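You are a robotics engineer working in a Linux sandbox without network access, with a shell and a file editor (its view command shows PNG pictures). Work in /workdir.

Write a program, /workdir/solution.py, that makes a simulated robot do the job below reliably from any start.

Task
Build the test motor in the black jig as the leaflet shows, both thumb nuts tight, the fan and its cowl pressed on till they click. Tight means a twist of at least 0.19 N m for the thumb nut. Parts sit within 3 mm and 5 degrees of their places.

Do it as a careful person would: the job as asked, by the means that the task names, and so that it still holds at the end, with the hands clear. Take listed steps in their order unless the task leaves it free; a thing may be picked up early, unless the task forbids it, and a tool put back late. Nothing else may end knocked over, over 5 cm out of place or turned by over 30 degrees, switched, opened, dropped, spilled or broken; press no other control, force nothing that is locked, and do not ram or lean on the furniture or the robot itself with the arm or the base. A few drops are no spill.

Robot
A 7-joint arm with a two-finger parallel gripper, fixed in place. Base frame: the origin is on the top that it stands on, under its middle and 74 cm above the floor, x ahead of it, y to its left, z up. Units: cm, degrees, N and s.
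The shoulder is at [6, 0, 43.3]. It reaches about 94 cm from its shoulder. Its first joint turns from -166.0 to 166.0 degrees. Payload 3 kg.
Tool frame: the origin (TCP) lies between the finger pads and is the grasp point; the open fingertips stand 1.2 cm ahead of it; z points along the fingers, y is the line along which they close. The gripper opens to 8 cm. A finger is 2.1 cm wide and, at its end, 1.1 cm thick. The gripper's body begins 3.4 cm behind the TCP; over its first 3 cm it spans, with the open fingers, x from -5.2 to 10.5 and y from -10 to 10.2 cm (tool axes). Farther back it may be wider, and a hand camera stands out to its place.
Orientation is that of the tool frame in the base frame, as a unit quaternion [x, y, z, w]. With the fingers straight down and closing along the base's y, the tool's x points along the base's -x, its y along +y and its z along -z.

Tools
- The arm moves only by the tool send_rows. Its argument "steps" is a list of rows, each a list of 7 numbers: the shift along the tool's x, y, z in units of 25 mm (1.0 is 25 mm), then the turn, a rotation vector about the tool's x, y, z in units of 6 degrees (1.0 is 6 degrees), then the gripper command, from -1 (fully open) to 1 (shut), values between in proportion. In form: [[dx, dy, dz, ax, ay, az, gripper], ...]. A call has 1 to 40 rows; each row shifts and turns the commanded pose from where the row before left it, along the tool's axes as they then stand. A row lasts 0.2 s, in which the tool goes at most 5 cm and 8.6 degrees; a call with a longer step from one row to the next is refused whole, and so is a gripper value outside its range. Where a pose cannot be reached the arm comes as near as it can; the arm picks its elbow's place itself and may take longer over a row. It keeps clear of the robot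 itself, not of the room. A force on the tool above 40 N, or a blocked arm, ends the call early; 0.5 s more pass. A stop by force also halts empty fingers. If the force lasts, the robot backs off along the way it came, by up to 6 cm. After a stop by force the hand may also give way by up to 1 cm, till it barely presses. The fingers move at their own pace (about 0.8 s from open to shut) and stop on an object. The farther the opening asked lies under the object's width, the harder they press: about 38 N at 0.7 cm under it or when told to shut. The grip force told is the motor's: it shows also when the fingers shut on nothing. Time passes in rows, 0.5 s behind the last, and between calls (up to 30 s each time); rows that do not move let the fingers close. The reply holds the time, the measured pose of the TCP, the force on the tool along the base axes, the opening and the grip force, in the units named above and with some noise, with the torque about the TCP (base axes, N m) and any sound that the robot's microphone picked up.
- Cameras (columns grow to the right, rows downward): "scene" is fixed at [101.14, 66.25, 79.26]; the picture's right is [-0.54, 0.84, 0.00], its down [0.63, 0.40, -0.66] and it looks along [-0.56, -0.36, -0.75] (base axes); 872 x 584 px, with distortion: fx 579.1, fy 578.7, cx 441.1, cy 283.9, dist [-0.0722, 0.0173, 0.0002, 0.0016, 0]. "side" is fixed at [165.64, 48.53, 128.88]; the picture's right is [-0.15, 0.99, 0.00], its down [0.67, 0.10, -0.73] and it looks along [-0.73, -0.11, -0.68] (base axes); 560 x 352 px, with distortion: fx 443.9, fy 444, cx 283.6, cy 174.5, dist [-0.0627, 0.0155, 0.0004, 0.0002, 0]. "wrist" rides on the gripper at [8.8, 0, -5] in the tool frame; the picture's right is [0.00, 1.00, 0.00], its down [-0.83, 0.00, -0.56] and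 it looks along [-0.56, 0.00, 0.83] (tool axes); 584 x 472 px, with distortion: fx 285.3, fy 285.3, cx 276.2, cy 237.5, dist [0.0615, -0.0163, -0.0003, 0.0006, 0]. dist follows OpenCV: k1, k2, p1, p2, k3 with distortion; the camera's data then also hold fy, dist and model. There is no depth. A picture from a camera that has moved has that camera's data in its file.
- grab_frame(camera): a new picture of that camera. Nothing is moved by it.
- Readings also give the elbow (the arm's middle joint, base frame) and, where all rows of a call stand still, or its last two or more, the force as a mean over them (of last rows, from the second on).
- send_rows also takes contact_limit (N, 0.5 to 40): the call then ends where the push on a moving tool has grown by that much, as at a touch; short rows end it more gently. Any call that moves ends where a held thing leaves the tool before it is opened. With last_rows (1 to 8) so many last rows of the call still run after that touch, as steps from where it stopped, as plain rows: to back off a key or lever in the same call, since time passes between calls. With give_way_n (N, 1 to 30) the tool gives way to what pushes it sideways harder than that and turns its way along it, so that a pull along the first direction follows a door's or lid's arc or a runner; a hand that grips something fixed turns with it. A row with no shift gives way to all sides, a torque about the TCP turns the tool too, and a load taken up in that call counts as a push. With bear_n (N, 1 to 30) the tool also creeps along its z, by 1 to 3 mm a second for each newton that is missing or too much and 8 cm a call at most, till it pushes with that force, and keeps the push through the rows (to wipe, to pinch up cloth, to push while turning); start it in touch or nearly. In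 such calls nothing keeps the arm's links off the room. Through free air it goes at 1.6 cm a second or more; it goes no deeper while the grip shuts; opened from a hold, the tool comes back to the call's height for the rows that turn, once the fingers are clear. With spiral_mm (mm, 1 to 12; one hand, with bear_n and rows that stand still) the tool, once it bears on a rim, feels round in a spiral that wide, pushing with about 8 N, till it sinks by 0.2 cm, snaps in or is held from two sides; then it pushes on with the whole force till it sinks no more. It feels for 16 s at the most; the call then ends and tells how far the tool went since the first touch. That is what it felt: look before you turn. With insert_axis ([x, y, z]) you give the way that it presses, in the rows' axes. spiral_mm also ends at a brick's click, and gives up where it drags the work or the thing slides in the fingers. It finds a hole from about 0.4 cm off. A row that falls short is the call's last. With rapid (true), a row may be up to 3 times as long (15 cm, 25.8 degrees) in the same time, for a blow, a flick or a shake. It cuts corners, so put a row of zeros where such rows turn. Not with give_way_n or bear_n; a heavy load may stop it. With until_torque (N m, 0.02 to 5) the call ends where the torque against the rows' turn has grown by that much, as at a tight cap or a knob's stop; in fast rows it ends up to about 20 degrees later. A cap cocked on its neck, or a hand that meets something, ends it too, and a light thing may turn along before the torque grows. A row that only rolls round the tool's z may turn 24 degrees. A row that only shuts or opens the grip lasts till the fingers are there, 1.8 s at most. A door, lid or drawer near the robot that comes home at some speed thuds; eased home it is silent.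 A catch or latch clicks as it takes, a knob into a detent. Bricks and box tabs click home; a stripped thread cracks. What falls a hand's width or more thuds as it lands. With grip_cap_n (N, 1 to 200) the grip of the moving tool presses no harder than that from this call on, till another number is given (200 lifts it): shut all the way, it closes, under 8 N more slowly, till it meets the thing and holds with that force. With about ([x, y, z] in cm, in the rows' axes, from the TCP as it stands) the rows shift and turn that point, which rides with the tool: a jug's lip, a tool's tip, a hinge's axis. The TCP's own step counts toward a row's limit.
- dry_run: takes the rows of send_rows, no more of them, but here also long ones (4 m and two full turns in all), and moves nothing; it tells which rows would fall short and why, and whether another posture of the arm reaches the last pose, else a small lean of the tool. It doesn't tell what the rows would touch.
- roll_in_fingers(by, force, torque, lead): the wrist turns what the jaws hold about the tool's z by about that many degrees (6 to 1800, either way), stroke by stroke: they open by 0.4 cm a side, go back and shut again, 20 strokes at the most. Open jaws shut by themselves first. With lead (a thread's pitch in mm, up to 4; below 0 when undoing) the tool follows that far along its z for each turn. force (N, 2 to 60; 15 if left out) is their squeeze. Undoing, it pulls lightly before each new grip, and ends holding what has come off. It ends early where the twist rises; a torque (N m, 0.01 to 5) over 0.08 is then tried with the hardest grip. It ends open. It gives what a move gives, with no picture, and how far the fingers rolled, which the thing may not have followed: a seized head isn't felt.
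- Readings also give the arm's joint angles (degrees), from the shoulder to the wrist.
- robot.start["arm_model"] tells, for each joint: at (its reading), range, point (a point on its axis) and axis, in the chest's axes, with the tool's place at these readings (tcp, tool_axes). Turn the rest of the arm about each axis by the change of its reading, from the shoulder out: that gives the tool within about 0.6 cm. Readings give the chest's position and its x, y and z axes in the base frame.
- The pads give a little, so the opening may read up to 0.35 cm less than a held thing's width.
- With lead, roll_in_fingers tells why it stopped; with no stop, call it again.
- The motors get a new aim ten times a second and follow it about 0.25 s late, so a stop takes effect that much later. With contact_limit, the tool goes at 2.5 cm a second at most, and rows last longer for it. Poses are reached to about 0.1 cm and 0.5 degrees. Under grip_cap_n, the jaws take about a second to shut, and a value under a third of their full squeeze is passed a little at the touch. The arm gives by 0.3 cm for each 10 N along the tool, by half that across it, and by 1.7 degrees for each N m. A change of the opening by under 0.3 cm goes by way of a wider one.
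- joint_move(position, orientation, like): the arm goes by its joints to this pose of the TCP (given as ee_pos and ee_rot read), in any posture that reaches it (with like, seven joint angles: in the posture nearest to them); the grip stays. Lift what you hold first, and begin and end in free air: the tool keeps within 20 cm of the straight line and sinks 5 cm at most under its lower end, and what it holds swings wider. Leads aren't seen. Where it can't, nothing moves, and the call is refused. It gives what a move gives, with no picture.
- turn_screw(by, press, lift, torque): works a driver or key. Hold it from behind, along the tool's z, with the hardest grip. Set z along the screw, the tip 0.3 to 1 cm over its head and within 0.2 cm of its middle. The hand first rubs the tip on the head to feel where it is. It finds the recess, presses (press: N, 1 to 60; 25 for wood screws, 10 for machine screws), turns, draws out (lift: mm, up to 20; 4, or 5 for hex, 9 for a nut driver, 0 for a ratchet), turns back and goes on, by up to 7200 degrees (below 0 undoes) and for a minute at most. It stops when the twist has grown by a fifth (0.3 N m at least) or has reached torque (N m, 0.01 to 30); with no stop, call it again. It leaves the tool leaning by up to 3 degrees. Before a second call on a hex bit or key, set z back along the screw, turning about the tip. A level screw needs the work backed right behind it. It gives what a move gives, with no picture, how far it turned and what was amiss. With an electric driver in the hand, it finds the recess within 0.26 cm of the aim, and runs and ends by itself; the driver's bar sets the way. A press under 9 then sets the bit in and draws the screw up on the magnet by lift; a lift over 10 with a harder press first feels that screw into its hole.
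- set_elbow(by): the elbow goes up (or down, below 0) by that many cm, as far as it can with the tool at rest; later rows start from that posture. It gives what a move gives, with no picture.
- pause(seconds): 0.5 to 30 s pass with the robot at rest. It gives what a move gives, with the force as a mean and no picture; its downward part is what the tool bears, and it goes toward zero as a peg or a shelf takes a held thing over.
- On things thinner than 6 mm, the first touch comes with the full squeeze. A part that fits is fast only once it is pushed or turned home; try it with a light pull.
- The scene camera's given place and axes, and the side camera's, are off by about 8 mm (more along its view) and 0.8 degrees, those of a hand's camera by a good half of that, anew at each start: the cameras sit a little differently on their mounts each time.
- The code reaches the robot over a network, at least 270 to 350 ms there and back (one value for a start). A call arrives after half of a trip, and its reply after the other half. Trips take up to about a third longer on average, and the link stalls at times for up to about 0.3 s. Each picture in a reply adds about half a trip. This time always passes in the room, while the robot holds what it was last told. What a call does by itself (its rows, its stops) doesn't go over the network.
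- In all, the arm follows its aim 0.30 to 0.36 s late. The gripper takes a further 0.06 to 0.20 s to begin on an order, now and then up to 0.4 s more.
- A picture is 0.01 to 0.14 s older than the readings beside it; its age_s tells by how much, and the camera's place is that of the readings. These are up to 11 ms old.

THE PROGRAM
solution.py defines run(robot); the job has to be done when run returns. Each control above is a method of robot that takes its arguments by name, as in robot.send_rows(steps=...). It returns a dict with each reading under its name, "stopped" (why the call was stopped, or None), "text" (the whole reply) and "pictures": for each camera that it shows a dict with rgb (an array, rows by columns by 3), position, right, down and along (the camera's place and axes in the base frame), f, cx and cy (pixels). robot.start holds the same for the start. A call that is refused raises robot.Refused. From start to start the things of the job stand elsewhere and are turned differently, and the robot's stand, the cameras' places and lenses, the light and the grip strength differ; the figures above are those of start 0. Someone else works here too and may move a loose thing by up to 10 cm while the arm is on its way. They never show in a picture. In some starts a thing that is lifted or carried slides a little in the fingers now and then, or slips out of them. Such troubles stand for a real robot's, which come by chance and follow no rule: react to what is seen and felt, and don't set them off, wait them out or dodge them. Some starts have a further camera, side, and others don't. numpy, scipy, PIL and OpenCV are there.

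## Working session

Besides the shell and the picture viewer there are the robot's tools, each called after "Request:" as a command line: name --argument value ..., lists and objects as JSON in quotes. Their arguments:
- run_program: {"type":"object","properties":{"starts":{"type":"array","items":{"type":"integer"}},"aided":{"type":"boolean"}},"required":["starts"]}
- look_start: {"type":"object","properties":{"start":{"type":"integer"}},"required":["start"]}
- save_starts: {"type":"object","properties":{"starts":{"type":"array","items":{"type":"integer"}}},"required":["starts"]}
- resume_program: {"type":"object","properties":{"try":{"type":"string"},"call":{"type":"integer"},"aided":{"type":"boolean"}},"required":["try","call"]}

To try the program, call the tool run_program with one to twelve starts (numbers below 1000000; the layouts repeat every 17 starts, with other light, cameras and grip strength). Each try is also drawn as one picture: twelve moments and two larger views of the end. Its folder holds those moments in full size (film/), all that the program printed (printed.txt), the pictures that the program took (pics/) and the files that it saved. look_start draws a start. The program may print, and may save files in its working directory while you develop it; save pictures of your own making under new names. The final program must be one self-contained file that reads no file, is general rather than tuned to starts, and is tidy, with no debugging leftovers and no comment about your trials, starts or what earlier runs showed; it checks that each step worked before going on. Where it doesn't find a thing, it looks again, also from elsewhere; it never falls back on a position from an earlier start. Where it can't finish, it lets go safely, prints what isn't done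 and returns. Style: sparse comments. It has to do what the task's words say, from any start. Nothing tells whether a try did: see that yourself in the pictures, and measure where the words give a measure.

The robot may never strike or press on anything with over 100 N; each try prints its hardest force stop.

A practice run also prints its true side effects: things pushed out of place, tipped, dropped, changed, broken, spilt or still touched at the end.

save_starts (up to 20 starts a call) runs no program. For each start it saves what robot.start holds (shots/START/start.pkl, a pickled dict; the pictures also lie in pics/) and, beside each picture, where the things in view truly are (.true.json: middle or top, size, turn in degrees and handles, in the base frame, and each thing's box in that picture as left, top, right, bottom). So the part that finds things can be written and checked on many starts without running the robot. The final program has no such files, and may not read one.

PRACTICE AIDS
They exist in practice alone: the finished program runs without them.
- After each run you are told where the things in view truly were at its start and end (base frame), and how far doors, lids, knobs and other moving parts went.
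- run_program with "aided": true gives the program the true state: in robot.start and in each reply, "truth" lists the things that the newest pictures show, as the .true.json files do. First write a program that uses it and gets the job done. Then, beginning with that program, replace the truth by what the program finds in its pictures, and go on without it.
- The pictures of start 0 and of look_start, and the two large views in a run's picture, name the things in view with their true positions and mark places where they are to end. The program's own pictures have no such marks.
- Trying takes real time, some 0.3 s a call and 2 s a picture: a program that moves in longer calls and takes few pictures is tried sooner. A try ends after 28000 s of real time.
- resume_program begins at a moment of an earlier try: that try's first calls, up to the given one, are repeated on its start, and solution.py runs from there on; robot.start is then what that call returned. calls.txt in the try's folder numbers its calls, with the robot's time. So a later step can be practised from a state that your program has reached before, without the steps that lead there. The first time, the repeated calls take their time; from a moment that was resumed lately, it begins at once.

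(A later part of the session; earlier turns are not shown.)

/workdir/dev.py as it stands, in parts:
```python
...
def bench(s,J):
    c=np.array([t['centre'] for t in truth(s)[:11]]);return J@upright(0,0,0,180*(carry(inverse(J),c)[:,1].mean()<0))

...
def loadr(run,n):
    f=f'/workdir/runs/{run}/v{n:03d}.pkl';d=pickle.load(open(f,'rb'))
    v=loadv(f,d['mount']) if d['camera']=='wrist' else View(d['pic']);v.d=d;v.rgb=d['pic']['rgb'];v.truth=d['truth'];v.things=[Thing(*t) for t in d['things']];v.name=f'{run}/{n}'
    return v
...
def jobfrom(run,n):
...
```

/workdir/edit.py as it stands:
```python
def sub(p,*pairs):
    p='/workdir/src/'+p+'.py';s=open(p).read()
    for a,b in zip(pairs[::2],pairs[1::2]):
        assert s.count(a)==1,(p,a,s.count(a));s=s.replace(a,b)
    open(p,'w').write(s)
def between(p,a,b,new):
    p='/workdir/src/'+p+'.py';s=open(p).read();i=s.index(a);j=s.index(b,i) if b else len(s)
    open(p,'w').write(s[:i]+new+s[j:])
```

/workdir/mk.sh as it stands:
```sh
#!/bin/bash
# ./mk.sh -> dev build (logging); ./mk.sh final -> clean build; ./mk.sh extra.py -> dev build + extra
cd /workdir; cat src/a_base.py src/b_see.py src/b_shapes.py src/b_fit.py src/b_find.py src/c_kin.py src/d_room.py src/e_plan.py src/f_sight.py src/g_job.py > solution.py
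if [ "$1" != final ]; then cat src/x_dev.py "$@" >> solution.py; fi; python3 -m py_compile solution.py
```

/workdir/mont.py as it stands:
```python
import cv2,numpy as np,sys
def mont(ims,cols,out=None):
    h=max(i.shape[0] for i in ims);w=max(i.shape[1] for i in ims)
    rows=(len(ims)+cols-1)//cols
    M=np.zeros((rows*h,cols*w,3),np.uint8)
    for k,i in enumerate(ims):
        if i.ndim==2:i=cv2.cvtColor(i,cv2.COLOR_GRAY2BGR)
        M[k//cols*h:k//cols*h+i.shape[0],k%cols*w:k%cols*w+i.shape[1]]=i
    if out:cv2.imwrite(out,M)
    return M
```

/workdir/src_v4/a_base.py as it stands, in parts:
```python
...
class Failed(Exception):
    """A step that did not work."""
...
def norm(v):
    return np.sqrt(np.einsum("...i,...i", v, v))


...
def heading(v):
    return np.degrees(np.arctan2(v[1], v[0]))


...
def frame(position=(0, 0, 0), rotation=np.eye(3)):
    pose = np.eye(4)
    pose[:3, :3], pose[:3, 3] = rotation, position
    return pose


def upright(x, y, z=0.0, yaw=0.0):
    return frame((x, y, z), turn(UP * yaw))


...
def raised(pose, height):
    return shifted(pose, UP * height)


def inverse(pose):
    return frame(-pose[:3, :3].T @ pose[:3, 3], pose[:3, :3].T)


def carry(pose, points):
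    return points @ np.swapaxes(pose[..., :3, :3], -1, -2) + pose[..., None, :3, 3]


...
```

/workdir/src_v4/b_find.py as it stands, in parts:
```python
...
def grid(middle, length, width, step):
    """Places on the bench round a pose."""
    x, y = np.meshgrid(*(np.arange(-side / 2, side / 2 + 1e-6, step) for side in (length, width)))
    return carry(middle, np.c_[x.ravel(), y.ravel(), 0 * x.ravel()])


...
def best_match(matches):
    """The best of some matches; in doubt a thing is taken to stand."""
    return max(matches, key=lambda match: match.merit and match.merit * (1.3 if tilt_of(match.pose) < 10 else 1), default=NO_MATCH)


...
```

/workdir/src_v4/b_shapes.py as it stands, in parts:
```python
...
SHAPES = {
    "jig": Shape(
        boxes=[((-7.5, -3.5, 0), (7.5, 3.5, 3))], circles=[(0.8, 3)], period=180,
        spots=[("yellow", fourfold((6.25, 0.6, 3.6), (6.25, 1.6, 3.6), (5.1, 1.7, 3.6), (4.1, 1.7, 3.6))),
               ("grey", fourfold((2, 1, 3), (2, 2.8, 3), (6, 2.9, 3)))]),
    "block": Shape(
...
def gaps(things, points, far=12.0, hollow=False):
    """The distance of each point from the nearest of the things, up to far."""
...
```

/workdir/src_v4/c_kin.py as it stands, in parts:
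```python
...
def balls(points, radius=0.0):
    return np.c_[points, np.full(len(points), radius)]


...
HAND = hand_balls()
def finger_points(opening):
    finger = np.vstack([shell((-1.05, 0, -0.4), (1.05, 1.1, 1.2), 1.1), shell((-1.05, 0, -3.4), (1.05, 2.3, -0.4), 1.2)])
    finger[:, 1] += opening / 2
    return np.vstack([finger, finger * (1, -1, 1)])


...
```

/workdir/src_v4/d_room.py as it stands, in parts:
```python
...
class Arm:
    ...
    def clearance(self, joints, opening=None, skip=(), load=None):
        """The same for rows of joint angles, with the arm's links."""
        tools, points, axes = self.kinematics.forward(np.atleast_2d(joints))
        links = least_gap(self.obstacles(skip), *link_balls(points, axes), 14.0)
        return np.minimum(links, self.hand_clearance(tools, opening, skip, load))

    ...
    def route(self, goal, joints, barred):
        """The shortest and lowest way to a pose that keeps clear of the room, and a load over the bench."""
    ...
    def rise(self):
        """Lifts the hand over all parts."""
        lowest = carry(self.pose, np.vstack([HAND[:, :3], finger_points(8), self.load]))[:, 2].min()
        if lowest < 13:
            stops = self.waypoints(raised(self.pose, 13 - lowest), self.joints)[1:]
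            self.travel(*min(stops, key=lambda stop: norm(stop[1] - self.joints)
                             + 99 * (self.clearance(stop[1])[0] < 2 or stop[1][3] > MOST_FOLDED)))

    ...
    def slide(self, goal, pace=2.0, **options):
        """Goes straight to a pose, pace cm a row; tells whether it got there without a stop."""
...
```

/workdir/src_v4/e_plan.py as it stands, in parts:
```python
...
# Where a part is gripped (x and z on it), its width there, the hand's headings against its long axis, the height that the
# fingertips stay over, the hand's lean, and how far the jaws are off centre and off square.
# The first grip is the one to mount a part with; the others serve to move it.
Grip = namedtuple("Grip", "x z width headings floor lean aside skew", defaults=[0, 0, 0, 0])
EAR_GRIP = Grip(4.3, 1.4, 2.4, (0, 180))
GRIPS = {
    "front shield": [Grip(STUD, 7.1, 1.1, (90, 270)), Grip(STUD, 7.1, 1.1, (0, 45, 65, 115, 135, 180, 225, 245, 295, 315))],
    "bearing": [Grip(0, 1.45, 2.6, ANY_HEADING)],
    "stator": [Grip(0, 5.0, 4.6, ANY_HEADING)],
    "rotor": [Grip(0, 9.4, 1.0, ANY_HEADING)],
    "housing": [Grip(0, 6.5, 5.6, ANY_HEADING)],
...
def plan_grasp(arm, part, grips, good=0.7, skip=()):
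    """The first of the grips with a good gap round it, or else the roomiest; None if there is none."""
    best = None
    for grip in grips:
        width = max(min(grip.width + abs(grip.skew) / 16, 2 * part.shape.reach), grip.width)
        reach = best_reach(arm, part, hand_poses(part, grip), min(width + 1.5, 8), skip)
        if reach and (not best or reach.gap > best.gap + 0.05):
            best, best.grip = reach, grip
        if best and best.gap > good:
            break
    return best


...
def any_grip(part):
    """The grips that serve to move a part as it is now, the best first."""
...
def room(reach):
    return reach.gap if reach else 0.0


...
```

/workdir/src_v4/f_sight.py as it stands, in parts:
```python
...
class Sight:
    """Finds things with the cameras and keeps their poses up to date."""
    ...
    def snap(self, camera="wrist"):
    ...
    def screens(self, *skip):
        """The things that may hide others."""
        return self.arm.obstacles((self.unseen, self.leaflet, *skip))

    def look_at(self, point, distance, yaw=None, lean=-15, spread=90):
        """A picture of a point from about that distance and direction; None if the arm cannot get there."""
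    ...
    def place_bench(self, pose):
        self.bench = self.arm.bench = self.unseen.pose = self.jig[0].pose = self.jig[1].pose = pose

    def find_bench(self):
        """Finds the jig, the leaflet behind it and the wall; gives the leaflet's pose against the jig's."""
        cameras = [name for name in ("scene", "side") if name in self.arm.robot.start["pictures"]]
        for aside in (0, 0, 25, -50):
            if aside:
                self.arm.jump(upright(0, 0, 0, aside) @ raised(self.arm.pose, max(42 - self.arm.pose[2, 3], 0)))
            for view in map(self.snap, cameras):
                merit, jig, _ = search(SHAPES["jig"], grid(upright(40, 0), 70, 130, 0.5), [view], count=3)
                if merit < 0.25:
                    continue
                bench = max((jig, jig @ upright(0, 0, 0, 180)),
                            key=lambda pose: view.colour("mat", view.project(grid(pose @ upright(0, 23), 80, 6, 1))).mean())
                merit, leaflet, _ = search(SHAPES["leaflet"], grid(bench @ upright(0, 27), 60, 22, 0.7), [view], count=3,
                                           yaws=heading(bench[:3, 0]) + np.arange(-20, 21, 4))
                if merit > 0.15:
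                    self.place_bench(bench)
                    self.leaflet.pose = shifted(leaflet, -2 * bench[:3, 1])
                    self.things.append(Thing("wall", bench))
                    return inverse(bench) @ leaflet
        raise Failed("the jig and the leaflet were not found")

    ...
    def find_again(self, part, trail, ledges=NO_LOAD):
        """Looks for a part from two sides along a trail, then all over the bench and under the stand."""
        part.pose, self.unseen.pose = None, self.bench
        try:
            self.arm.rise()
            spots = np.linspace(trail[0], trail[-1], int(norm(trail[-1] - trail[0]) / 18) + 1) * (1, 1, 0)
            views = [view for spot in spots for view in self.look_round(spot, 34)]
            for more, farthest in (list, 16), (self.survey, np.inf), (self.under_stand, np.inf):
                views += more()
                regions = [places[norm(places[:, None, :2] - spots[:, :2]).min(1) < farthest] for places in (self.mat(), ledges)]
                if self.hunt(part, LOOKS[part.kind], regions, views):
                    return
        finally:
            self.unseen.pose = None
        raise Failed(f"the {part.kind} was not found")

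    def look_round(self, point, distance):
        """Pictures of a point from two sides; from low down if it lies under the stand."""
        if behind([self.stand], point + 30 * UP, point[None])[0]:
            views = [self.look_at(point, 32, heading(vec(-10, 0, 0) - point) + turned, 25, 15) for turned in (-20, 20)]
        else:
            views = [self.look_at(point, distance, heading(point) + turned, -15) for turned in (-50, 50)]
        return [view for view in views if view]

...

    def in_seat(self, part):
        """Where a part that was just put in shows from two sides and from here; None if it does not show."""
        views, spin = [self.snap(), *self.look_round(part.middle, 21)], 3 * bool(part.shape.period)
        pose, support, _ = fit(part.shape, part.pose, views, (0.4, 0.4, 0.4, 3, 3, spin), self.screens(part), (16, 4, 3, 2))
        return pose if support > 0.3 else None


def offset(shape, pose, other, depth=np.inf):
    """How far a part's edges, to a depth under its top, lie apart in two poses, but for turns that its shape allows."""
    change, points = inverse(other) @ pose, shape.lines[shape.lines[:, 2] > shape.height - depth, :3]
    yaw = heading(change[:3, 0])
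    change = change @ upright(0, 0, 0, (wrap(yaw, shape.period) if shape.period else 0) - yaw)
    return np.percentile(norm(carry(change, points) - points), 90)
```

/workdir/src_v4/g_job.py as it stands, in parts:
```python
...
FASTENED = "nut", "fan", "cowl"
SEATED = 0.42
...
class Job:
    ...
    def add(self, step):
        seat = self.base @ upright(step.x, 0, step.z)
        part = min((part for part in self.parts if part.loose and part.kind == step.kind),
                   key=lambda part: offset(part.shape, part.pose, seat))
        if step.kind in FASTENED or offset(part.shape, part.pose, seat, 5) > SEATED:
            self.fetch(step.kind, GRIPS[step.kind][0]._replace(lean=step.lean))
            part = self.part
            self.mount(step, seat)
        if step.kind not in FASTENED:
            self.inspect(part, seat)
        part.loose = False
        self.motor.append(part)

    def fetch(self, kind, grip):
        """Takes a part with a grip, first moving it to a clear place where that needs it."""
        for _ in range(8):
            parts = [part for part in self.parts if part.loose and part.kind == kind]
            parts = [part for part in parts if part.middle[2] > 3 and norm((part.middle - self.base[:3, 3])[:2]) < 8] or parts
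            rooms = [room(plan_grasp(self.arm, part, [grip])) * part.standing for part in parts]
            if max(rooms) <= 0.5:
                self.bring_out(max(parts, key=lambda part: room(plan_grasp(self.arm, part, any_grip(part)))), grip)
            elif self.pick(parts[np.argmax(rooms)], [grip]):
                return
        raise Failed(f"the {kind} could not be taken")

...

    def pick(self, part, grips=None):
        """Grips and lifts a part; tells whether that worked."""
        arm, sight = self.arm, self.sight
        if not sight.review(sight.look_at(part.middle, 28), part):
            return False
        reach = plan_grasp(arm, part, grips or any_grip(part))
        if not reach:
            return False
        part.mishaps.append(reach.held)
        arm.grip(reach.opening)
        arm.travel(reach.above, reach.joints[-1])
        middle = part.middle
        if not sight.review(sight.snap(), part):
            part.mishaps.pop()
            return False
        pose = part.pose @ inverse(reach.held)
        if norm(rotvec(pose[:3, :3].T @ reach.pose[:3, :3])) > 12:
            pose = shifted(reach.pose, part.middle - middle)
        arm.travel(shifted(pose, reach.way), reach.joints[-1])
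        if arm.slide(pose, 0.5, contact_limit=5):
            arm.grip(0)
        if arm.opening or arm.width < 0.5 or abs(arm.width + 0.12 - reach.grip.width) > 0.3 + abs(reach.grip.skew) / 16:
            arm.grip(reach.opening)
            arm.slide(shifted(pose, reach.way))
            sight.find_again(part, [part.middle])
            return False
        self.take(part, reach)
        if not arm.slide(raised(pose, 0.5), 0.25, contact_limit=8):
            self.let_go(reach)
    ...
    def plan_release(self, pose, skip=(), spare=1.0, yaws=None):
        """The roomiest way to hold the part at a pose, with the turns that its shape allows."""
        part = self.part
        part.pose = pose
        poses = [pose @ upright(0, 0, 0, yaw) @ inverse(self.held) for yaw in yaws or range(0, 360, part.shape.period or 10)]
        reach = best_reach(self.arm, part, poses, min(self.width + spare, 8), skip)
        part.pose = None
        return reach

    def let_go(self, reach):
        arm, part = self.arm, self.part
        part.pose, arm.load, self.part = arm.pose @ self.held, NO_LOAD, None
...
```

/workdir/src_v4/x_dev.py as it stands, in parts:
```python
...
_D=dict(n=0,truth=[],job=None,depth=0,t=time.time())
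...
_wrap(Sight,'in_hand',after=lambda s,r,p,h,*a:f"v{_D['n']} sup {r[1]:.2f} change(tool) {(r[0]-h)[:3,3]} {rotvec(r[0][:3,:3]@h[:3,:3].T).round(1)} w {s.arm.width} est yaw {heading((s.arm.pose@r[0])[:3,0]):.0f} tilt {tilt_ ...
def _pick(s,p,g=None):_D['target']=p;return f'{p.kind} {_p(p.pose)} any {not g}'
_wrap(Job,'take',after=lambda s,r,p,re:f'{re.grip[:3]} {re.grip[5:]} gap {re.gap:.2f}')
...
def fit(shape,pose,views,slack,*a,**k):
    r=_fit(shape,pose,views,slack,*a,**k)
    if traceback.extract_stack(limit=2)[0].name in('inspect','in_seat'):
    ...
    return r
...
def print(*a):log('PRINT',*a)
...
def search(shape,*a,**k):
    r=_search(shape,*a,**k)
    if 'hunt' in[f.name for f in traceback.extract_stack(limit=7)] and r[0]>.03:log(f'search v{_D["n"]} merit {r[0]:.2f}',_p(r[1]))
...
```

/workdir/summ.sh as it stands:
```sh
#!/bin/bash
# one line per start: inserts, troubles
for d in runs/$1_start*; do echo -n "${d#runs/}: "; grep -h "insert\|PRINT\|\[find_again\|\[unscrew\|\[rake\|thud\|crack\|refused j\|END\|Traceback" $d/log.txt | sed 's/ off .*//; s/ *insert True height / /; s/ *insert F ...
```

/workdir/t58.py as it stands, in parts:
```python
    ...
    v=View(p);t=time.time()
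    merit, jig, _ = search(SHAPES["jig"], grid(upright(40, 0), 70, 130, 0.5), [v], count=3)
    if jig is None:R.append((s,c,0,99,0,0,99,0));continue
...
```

View /workdir/v/a.png

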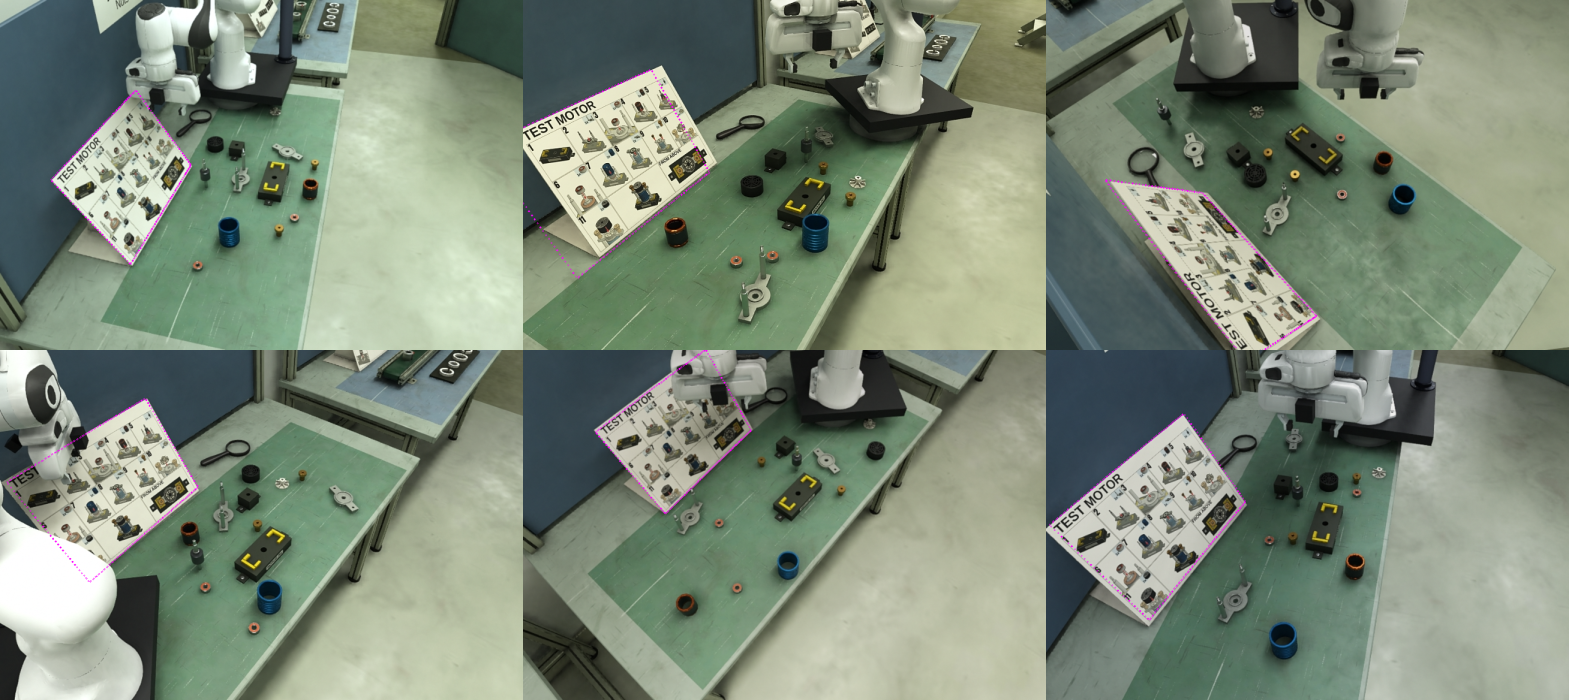

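```bash
cd /workdir; export OMP_NUM_THREADS=1 OPENBLAS_NUM_THREADS=1; cat > p11.py <<'E'
from edit import *
sub('f_sight','''                merit, jig, _ = search(SHAPES["jig"], grid(upright(40, 0), 70, 130, 0.5), [view], count=3)
                if merit < 0.25:''','''                merit, jig, _ = best_match(search(SHAPES["jig"], grid(upright(40, 0), 70, 130, 0.6), [view], count=1,
                                                  yaws=(yaw, yaw + 10)) for yaw in range(0, 180, 20))
                if merit < 0.22:''','if merit > 0.15:\n                    self.place_bench(bench)','if merit > 0.08:\n                    self.place_bench(bench)',
'''        part.pose, self.unseen.pose = None, self.bench
        try:
            self.arm.rise()
''','''        part.pose = None
        self.arm.rise()
        self.unseen.pose = self.bench
        try:
''')
between('f_sight','    def in_seat(self, part):','\n\ndef offset(','''    def in_seat(self, part, views):
        """Where a part that was just put in shows, measured against the jig; None if it does not show."""
        jig, spin = self.jig[0], 3 * bool(part.shape.period)
        for view in views:
            fit(jig.shape, jig.pose, [view], np.zeros(6), self.screens(jig), (4, 3, 2), mount_slack=(0.1, 0.1, 0.1, 0.4, 0.4, 0.4))
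        pose, support, _ = fit(part.shape, part.pose, views, (0.4, 0.4, 0.4, 3, 3, spin), self.screens(part), (16, 4, 3, 2))
        return raised(pose, max(part.pose[2, 3] - pose[2, 3], 0)) if support > 0.3 else None
''')
E
python3 p11.py; cat edit.py; sed -i 's/search(SHAPES\["jig"\], grid(upright(40, 0), 70, 130, 0.5), \[v\], count=3)/best_match(search(SHAPES["jig"], grid(upright(40, 0), 70, 130, 0.6), [v], count=1,yaws=(yaw, yaw + 10)) for yaw in range(0, 180, 20))/' t58.py; (python3 t58.py 0 & python3 t58.py 1; wait); python3 t59.py | head -4;  sed -n '/^class Thing/,$p' src/b_shapes.py
```

```text
def sub(p,*pairs):
    p='/workdir/src/'+p+'.py';s=open(p).read()
    for a,b in zip(pairs[::2],pairs[1::2]):
        assert s.count(a)==1,(p,a,s.count(a));s=s.replace(a,b)
    open(p,'w').write(s)
def between(p,a,b,new):
    p='/workdir/src/'+p+'.py';s=open(p).read();i=s.index(a);j=s.index(b,i) if b else len(s)
    open(p,'w').write(s[:i]+new+s[j:])
scene 118 time 5.14590046567432
side 81 time 4.759535936661709
scene jig ok 118 of 118 least [0.31 0.36 0.36 0.38 0.39 0.4 ] false best [] flipped [] leaf ok 118 [0.11 0.12 0.14 0.17 0.18 0.19] false leaf []
side jig ok 69 of 81 least [0.21 0.23 0.24 0.25 0.25 0.25] false best [0.14 0.15 0.17 0.18] flipped [241. 258.] leaf ok 69 [0.15 0.21 0.24 0.26 0.3  0.32] false leaf [0.09 0.09 0.14 0.24]
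class Thing:
    def __init__(self, kind, pose=None, loose=False):
        self.kind, self.shape, self.pose, self.loose = kind, SHAPES[kind], pose, loose
        self.mishaps = []

    @property
    def standing(self):
        return tilt_of(self.pose) < 10

    @property
    def middle(self):
        return carry(self.pose, self.shape.middle[None])[0]

    def local(self, points):
        return (points - self.pose[:3, 3]) @ self.pose[:3, :3]


def gaps(things, points, far=12.0, hollow=False):
    """The distance of each point from the nearest of the things, up to far."""
    gap = np.full(points.shape[:-1], far)
    for thing in things:
        near = norm(points - thing.middle) < thing.shape.reach + far
        if near.any():
            gap[near] = np.minimum(gap[near], thing.shape.gap(thing.local(points[near]), hollow))
    return gap
```

```bash
cd /workdir; cat > p12.py <<'E'
from edit import *
between('g_job','        part.pose = sight.in_seat(part)','    def withdraw','''        views = [sight.snap(), *sight.look_round(part.middle, 21)]
        for turned in (-60, 60) if part.kind == "front shield" else ():
            views += filter(None, [sight.look_at(part.middle, 19, heading(seat[:3, 0]) + turned, -25)])
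        part.pose = sight.in_seat(part, views)
        if part.pose is None or offset(part.shape, part.pose, seat, 5) > SEATED:
            raise Failed(f"the {part.kind} does not sit in its place")
        part.pose = seat @ upright(0, 0, 0, 180 * (part.pose[:3, 0] @ seat[:3, 0] < 0))
        if part.kind == "front shield":
            part.pose, _, _ = fit(part.shape, seat, views, (0.3, 0.3, 0, 0, 0, 3), sight.screens(part), (16, 4, 3, 2))
            self.base = raised(part.pose, -seat[2, 3])

''')
E
python3 p12.py; ./summ.sh 029 420; ./summ.sh 030 420
```

```text
029_start69:  -0.10; 0.41; 0.16; ?140 nut; -0.13; 0.07; ?215 housing; 0.06; -0.03; 0.56; [unscrew] #305; the nut did not get tight on its seat.; F0.98; 0.58; 0.55; F1.26; 0.04; F0.27; F0.23; F0.12; the cowl slid in the fingers.; -0.12;END 530 calls;

029_start70:  0.14; 0.32; 0.05; -0.07; -0.12; 0.08; F1.03; F0.98; -0.08; the nut slid in the fingers.; 0.52; 0.51; F1.35; 0.08; -0.07;END 460 calls;

029_start72:  ?42 nut; 0.00; 0.37; 0.06;R; 0.11; -0.07; -0.03; F1.11; -0.01; 0.65; 0.65; -0.04; -0.00;END 397 calls;

029_start73:  [rake] #59 fan; the rear shield met something on its way in.; ?107 nut; [rake] #115 fan; the fan cannot be pushed out.; [rake] #136 fan; the fan cannot be pushed out.; ?157 rear shield; [rake] #166 fan; the part slipped out of the fingers.;?209 rear shield; F0.57; 0.10; 0.26; the part slipped out of the fingers.;?295 stator; the part slipped out of the fingers.;?321 stator; -0.13; 0.08; -0.01; 0.07; ?439 rear shield

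029_start76:  [rake] #53 nut; a move was stopped: the force on the tool passed its limit at 85 N (the readings are from after the stop); the commanded pose is now the measured one.; [rake] #74 nut; the part slipped out of the fingers.;?89 rear shield; [rake] #94 nut; the part slipped out of the fingers.;?135 rear shield; 0.13; 0.36; 0.04; ?229 nut; ?237 fan; 0.10; -0.01; -0.05; -0.05; ?374 nut; ?403 nut; ?422 nut; 0.63; ?510 nut;

029_start79:  [rake] #53 fan; ?109 fan; -0.08; 0.35; 0.10; 0.02; -0.06; 0.02; F1.16; -0.07; 0.54; 0.69; F1.10; -0.12; -0.05;END 472 calls;

029_start80:  [rake] #38 fan; ?83 fan; 0.01; 0.37; 0.02; -0.02; -0.00; -0.09; 0.03; 0.69; 0.45; -0.01; -0.02;END 421 calls;

029_start82:  [rake] #38 fan; ?66 fan; -0.06; 0.34; -0.11; -0.05; -0.00; -0.03; 0.02; ?278 cowl; 0.61; F1.22; 0.56; 0.11; -0.00;END 415 calls;

030_start100:  ?39 nut; -0.01; 0.27; -0.02; 0.03; -0.08; -0.09; F1.09; 0.09; 0.60; F1.10; 0.54; F1.27; 0.08; 0.05;END 396 calls;

030_start107: PRINT Not done: front shield, bearing, stator, rotor, bearing, housing, rear shield, nut, nut, fan, cowl (the jig and the leaflet were not found).;END 10 calls;

030_start110:  [rake] #53 nut; ?100 nut; 0.11; 0.24; the bearing does not sit in its place.; the hand cannot get at the bearing.; the hand cannot get at the bearing.; the hand cannot get at the bearing.; the hand cannot get at the bearing.; the hand cannot get at the bearing.;PRINT Not done: bearing, stator, rotor, bearing, housing, rear shield, nut, nut, fan, cowl (the hand cannot get at the bearing).;END 167 calls;

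030_start85:  [rake] #38 bearing; the part slipped out of the fingers.;?75 rear shield; [rake] #80 bearing; ?109 bearing;R; -0.01; 0.37; 0.00; -0.10; 0.04; -0.07; F2.04; 0.04; F1.26; 0.52; F1.16; 0.40; F1.22; -0.09; F0.12; 0.12;END 533 calls;

030_start87:  F0.55; 0.00; 0.42; 0.20; 0.14; -0.00; 0.00; F1.18; -0.00; ?282 nut; F1.25; 0.59; 0.55; ?421 fan; there is no clear way for the arm.;?421 fan; there is no clear way for the arm.;?421 fan; there is no clear way for the arm.;?421 fan; there is no clear way for the arm.;?421 fan; there is no clear way for the arm.;?421 fan; there is no clear way for the arm.;?421 fan;PRINT Not done: fan, cowl (there is no clear way for 

030_start90:  [rake] #58 fan; ?117 fan; -0.05; the part slipped out of the fingers.;?164 bearing; 0.38; -0.03; -0.04; 0.02; -0.07; F1.12; 0.04; ?345 nut; 0.56; the part slipped out of the fingers.;?403 nut; 0.54; F1.17; 0.11; the part slipped out of the fingers.;?555 cowl; 0.07;END 582 calls;

030_start91:  0.15; 0.43; the part slipped out of the fingers.;?106 stator; ?118 stator; the part slipped out of the fingers.;?141 stator; ?173 stator; 0.08; 0.16; -0.10;thud; the part slipped out of the fingers.;?319 housing; 0.21; F2.19; 0.14;thud; the part slipped out of the fingers.;?396 nut; 0.67; ?465 nut; F1.15; 0.54; the part slipped out of the fingers.;?557 fan; 0.08; 0.19;END 624 calls;

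030_start93:  [rake] #59 nut; ?105 nut; -0.13; 0.35; 0.13; -0.07; the part slipped out of the fingers.;?237 bearing; -0.10; -0.08; F0.43; 0.06; 0.63;R;R;R; 0.59; 0.03; 0.13;END 480 calls;

030_start94:  0.09; F0.61; 0.38; the bearing does not sit in its place.; the hand cannot get at the bearing.; the hand cannot get at the bearing.; the hand cannot get at the bearing.; the hand cannot get at the bearing.; the hand cannot get at the bearing.;PRINT Not done: bearing, stator, rotor, bearing, housing, rear shield, nut, nut, fan, cowl (the hand cannot get at the bearing).;END 108 calls;
```

```bash
cd /workdir; grep -n "def inspect" -A18 src/g_job.py; grep -n "def find_again" -A16 src/f_sight.py; grep -n "R;\|refused" runs/030_start93/log.txt runs/030_start85/log.txt | cut -c1-330
```

```text
375:    def inspect(self, part, seat):
376-        arm, sight = self.arm, self.sight
377-        arm.grip(8)
378-        arm.jump(arm.pose)
379-        views = [sight.snap(), *sight.look_round(part.middle, 21)]
380-        for turned in (-60, 60) if part.kind == "front shield" else ():
381-            views += filter(None, [sight.look_at(part.middle, 19, heading(seat[:3, 0]) + turned, -25)])
382-        part.pose = sight.in_seat(part, views)
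383-        if part.pose is None or offset(part.shape, part.pose, seat, 5) > SEATED:
384-            raise Failed(f"the {part.kind} does not sit in its place")
385-        part.pose = seat @ upright(0, 0, 0, 180 * (part.pose[:3, 0] @ seat[:3, 0] < 0))
386-        if part.kind == "front shield":
387-            part.pose, _, _ = fit(part.shape, seat, views, (0.3, 0.3, 0, 0, 0, 3), sight.screens(part), (16, 4, 3, 2))
388-            self.base = raised(part.pose, -seat[2, 3])
389-
390-    def withdraw(self, home):
391-        """Puts down what is still held and takes the hand away."""
392-        arm = self.arm
393-        for _ in range(3):
214:    def find_again(self, part, trail, ledges=NO_LOAD):
215-        """Looks for a part from two sides along a trail, then all over the bench and under the stand."""
216-        part.pose = None
217-        self.arm.rise()
218-        self.unseen.pose = self.bench
219-        try:
220-            spots = np.linspace(trail[0], trail[-1], int(norm(trail[-1] - trail[0]) / 18) + 1) * (1, 1, 0)
221-            views = [view for spot in spots for view in self.look_round(spot, 34)]
222-            for more, farthest in (list, 16), (self.survey, np.inf), (self.under_stand, np.inf):
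223-                views += more()
224-                regions = [places[norm(places[:, None, :2] - spots[:, :2]).min(1) < farthest] for places in (self.mat(), ledges)]
225-                if self.hunt(part, LOOKS[part.kind], regions, views):
226-                    return
227-        finally:
228-            self.unseen.pose = None
229-        raise Failed(f"the {part.kind} was not found")
230-
runs/030_start93/log.txt:189:   !! refused joint_move it found no way there; nothing moved [ 13.  -2.  -3. 164.   2.  58.   1.] [ 10.  30.   0. 165.  -0.  28.   0.] [19.769706688624535, 2.60565788485305, 6.2]
runs/030_start93/log.txt:190:   !! refused joint_move it found no way there; nothing moved [ 10.  29.   0. 154.   0.  38.   0.] [ 10.  30.   0. 165.  -0.  28.   0.] [19.769706688624535, 2.60565788485305, 6.2]
runs/030_start93/log.txt:192:   !! refused joint_move it found no way there; nothing moved [ 10.  30.   0. 164.   0.  28.   0.] [ 10.  30.   0. 165.  -0.  28.   0.] [19.795618388822092, 2.5803953101820944, 6.2]
runs/030_start85/log.txt:60:   !! refused joint_move it found no way there; nothing moved [-66.  78.  84. 155. -68.  92.  56.] [-80.  87.  82. 167. -74. 100.  58.] [21.672118451702474, 11.837669496981544, 19.032778952867172]
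```

```bash
cd /workdir; export OMP_NUM_THREADS=1 OPENBLAS_NUM_THREADS=1; cat > t61.py <<'E'
from dev import *
job,v=jobfrom('030_start87',94);a=job.arm;p=job.parts[9]
r=plan_grasp(a,p,any_grip(p));print(r.grip,r.gap,r.pose[:3,3],heading(-r.pose[:3,0]),r.joints.round(),r.way,r.opening)
w=loadr('030_start87',95);print(w.d['pose'][:3,3],w.d['joints'])
cv2.imwrite('v/a.png',np.hstack([v.rgb[::-1,::-1,::-1],w.rgb[::-1,::-1,::-1]]))
E
python3 t61.py; grep -h "send_rows 5 " runs/02[89]*/log.txt runs/030*/log.txt | cut -c1-120 | head -20
```

```text
Grip(x=0, z=2.25, width=1.6, headings=range(0, 360, 10), floor=0.8, lean=15, aside=0, skew=0) 0.9611310316696926 [23.54   7.288  2.451] -150.0 [[  24.   39.    3.  168.   12.  -13. -195.]
 [  25.   37.    3.  169.   12.  -12. -195.]
 [  25.   35.    3.  170.   12.  -11. -195.]
 [  24.   32.    5.  171.   20.   -9. -200.]] [0.  0.  2.5] 3.1
[23.548  7.141  4.951] [  26.6   32.2   -0.3  171.6    6.3   -8.7 -189.7]
  #170 525s send_rows 5 [48.64 41.08  2.23] F [-0.1 -0.5  0.8] w 4.11 stopped in row 5: 
   #287 876s send_rows 5 [28.02 24.02  1.93] F [-1.9 -0.6  0.1] w 4.11 stopped in row 5: 
   #66 186s send_rows 5 [16.18  4.08  2.86] F [-0.1  0.2  0. ] w 4.0  out of reach, approached as far as the arm can: ro
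   #437 1096s send_rows 5 [28.86 35.29  3.4 ] F [0.4 1.3 0.1] w 7.17 stopped in row 5: 
   #451 1125s send_rows 5 [28.89 35.18  3.9 ] F [ 0.2 -0.4 -0.1] w 7.17 stopped in row 4: 
   #466 1159s send_rows 5 [28.84 35.46  3.41] F [0.1 0.5 0.4] w 7.17 stopped in row 5: 
   #599 1586s send_rows 5 [56.83 30.22  1.77] F [ 0.9  0.5 -1.1] w 3.97  stops so far: 1, the hardest at 40 N
  #627 1640s send_rows 5 [58.16 35.48  2.7 ] F [1.3 0.  0. ] w 3.97  stops so far: 1, the hardest at 40 N
 #635 1654s send_rows 5 [41.48 35.96 15.63] F [ 0.5 -0.7 -1. ] w 2.41  stops so far: 1, the hardest at 40 N
  #640 1730s send_rows 5 [41.57 35.7  14.4 ] F [-0.6  0.4 -1.3] w 4.1  stops so far: 1, the hardest at 40 N
  #641 1731s send_rows 5 [41.33 36.02 13.8 ] F [-0.7 -0.2 -1. ] w 4.1  stops so far: 1, the hardest at 40 N
  #644 1804s send_rows 5 [41.56 35.7  13.47] F [-0.5 -0.3 -0.3] w 4.05  stops so far: 1, the hardest at 40 N
  #645 1806s send_rows 5 [41.35 35.91 13.9 ] F [0.  1.2 0. ] w 4.05  stops so far: 1, the hardest at 40 N
  #648 1827s send_rows 5 [41.45 35.8  13.79] F [ 1.  -0.2  0.2] w 4.1  stops so far: 1, the hardest at 40 N
  #649 1829s send_rows 5 [41.35 35.94 13.95] F [-0.2 -0.5 -0.3] w 4.1  stops so far: 1, the hardest at 40 N
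   #662 1849s send_rows 5 [19.46 15.35  2.64] F [-0.3  0.   0.6] w 3.08  stops so far: 1, the hardest at 40 N
  #681 1886s send_rows 5 [58.06 35.25  2.25] F [-0.5  0.4 -0.8] w 3.06  stops so far: 1, the hardest at 40 N
 #690 1900s send_rows 5 [38.17 32.74 15.62] F [0.2 0.  0.2] w 1.45  stops so far: 1, the hardest at 40 N
   #702 1922s send_rows 5 [24.36  7.64  2.43] F [-0.2 -0.1  0.5] w 7.13  stops so far: 1, the hardest at 40 N
  #721 1960s send_rows 5 [57.99 35.44  2.47] F [ 0.2 -0.2  0.1] w 7.21  stops so far: 1, the hardest at 40 N
```

```bash
cd /workdir; export OMP_NUM_THREADS=1 OPENBLAS_NUM_THREADS=1; cat > p13.py <<'E'
from edit import *
sub('g_job','''        if step.kind in FASTENED or offset(part.shape, part.pose, seat, 5) > SEATED:
            self.fetch(step.kind, GRIPS[step.kind][0]._replace(lean=step.lean))
''','''        off, grip, skip = offset(part.shape, part.pose, seat, 5), GRIPS[step.kind][0]._replace(lean=step.lean), ()
        if step.lean and off < 1.2:  # it is caught on the rim of its pocket, between the studs
            part.pose = frame(part.pose[:3, 3], seat[:3, :3])
            grip, skip = grip._replace(headings=(90, 270), floor=max(part.pose[2, 3], 4.1)), self.motor[:1]
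        if step.kind in FASTENED or off > SEATED:
            self.fetch(step.kind, grip, skip)
''',
'def fetch(self, kind, grip):','def fetch(self, kind, grip, skip=()):',
'rooms = [room(plan_grasp(self.arm, part, [grip])) * part.standing for part in parts]','rooms = [room(plan_grasp(self.arm, part, [grip], skip=skip)) * part.standing for part in parts]',
'self.pick(parts[np.argmax(rooms)], [grip]):','self.pick(parts[np.argmax(rooms)], [grip], skip):',
'def pick(self, part, grips=None):','def pick(self, part, grips=None, skip=()):',
'reach = plan_grasp(arm, part, grips or any_grip(part))','reach = plan_grasp(arm, part, grips or any_grip(part), skip=skip)',
'''        if arm.slide(pose, 0.5, contact_limit=5):
            arm.grip(0)''','''        if arm.slide(pose, 0.5, contact_limit=5) or norm((arm.measured - pose)[:3, 3]) < 0.25:
            arm.grip(0)''')
sub('x_dev','def _pick(s,p,g=None):','def _pick(s,p,g=None,k=()):')
E
python3 p13.py; cat > t62.py <<'E'
from dev import *
for run,n in (('030_start94',31),('030_start110',46),('030_start100',31),('030_start87',31)):
    job,v=jobfrom(run,n);a=job.arm;a.width=8
    part=[p for p in job.parts if p.kind=='bearing' and p.pose is not None and p.pose[2,3]>2]
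    if not part:continue
    part=part[0];part.pose=raised(job.motor[0].pose,.75+.5)
    g=GRIPS['bearing'][0]._replace(lean=-52,headings=(90,270),floor=part.pose[2,3])
    r=plan_grasp(a,part,[g],skip=job.motor[:1]);print(run,r and (r.gap,r.way,(inverse(job.base)@r.pose)[:3,2:].T,a.clearance(r.joints,r.opening,(part,))))
E
python3 t62.py
```

```text
030_start94 (np.float64(1.5694595315404976), array([0. , 0. , 2.5]), array([[-0.002,  0.788, -0.616],
       [-0.082, -0.286,  6.166]]), array([-0.3, -0.3, -0.3, -0.3]))
030_start110 (np.float64(1.5612340768603543), array([0. , 0. , 2.5]), array([[-0.001,  0.788, -0.616],
       [-0.046, -0.33 ,  6.166]]), array([-0.3, -0.3, -0.3, -0.3]))
030_start87 (np.float64(1.570900637564959), array([0. , 0. , 2.5]), array([[-0.004,  0.788, -0.616],
       [-0.038, -0.259,  6.166]]), array([-0.3, -0.3, -0.3, -0.3]))
```

```bash
cd /workdir; export OMP_NUM_THREADS=1 OPENBLAS_NUM_THREADS=1; cat >> t62.py <<'E'
H=np.vstack([HAND,balls(finger_points(r.opening))]);g=gaps(job.motor[:1],carry(r.pose,H[:,:3]))-H[:,3];i=g.argsort()[:6];print(np.c_[g[i],H[i],carry(inverse(job.base)@r.pose,H[i,:3])])
print(job.motor[0].kind,inverse(job.base)@job.motor[0].pose)
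E
python3 t62.py | tail -11
```

```text
       [-0.038, -0.259,  6.166]]), array([-0.3, -0.3, -0.3, -0.3]))
[[-0.298  1.05   4.35  -0.4    0.     4.31   0.096  7.24 ]
 [-0.298  1.05  -4.35  -0.4    0.    -4.39   0.048  7.24 ]
 [ 0.113  0.    -4.35  -0.4    0.    -4.387 -0.598  6.412]
 [ 0.113  0.     4.35  -0.4    0.     4.313 -0.55   6.412]
 [ 0.246  1.05  -4.35  -1.4    0.    -4.386 -0.74   7.856]
 [ 0.246  1.05   4.35  -1.4    0.     4.314 -0.692  7.856]]
front shield [[ 1.    -0.006  0.    -0.04 ]
 [ 0.006  1.     0.     0.04 ]
 [ 0.     0.     1.     3.   ]
 [ 0.     0.     0.     1.   ]]
```

```bash
cd /workdir; export OMP_NUM_THREADS=1 OPENBLAS_NUM_THREADS=1; cat > p14.py <<'E'
from edit import *
sub('e_plan','''fingertips stay over, the hand's lean, and how far the jaws are off centre and off square.''','''fingertips stay over, the hand's lean, how far the jaws are off centre and off square, and how much wider they open.''',
'''"x z width headings floor lean aside skew", defaults=[0, 0, 0, 0])''','''"x z width headings floor lean aside skew spare", defaults=[0, 0, 0, 0, 1.5])''','min(width + 1.5, 8), skip)','min(width + grip.spare, 8), skip)')
sub('g_job','floor=max(part.pose[2, 3], 4.1))','floor=max(part.pose[2, 3], 4.1), spare=0.7)')
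E
python3 p14.py; sed -i 's/floor=part.pose\[2,3\])/floor=part.pose[2,3],spare=.7)/' t62.py; cat >> t62.py <<'E'
for run,n in (('030_start94',33),('030_start110',48)):
    job,v=jobfrom(run,n);a=job.arm;a.width=3.3
    part=[p for p in job.parts if p.kind=='bearing' and p.pose is not None and p.pose[2,3]>2][0];part.pose=raised(job.motor[0].pose,.75+.5)
    r=plan_grasp(a,part,[g],skip=job.motor[:1]);print([p[:3,3] for p,q in a.route(r.above,r.joints[-1],[])],r.above[:3,3])
E
python3 t62.py | grep -v "^ *\[ \|^\[\[" ; cat > e5.py <<'E'

_in_seat=Sight.in_seat
def _false_alarm(self,part,views):
    pose=_in_seat(self,part,views)
    if part.kind=='bearing' and not _D.get('alarmed') and abs(self.bench[1,3]+3.6)<1:
        _D['alarmed']=1;return raised(pose,0.44)
    return pose
Sight.in_seat=_false_alarm
E
./mk.sh e5.py; grep calibrate runs/030_start94/log.txt runs/030_start87/log.txt runs/030_start110/log.txt | cut -c1-120
```

```text
030_start94 (np.float64(1.598440122712434), array([0. , 0. , 2.5]), array([[-0.002,  0.788, -0.616],
       [-0.082, -0.286,  6.166]]), array([0.099, 0.099, 0.098, 0.099]))
030_start110 (np.float64(1.5984626485048743), array([0. , 0. , 2.5]), array([[-0.001,  0.788, -0.616],
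       [-0.046, -0.33 ,  6.166]]), array([0.099, 0.098, 0.098, 0.098]))
030_start87 (np.float64(1.5984447433986668), array([0. , 0. , 2.5]), array([[-0.004,  0.788, -0.616],
       [-0.038, -0.259,  6.166]]), array([0.099, 0.099, 0.098, 0.099]))
front shield [[ 1.    -0.006  0.    -0.04 ]
runs/030_start94/log.txt: calibrate [49.99 -3.97  0.  ] yaw -179.9 tilt 0.0 mount [ 8.74  0.41 -5.49] views 16
runs/030_start87/log.txt: calibrate [50.01 -4.03  0.  ] yaw 179.8 tilt 0.0 mount [ 8.87 -0.05 -5.21] views 16
runs/030_start110/log.txt: calibrate [49.99  6.03  0.  ] yaw 180.0 tilt 0.0 mount [ 8.71 -0.28 -4.71] views 16Traceback (most recent call last):
  File "/workdir/t62.py", line 14, in <module>
    r=plan_grasp(a,part,[g],skip=job.motor[:1]);print([p[:3,3] for p,q in a.route(r.above,r.joints[-1],[])],r.above[:3,3])
  File "<string>", line 153, in plan_grasp
AttributeError: 'numpy.ndarray' object has no attribute 'width'
```

```bash
cd /workdir; export OMP_NUM_THREADS=1 OPENBLAS_NUM_THREADS=1; sed -i 's/^H=np.vstack.*//' t62.py; python3 t62.py | tail -3
```

```text
 [ 0.     0.     0.     1.   ]]
[array([50.228, -4.323, 38.544]), array([50.074, -3.689, 11.666]), array([50.074, -3.689,  8.666])] [50.074 -3.689  8.666]
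[array([49.853,  6.375, 20.349]), array([50.038,  6.358, 14.666]), array([50.038,  6.358,  8.666])] [50.038  6.358  8.666]
```

```bash
cd /workdir; sed -i 's/abs(self.bench\[1,3\]+3.6)<1/norm(self.mount[:3,3]-(8.74,.41,-5.49))<.1/' e5.py; ./mk.sh e5.py; rm -rf src_v5; cp -r src src_v5; free -m | head -2
```

```text
               total        used        free      shared  buff/cache   available
Mem:            3987         370        3529          13         318        3616
```

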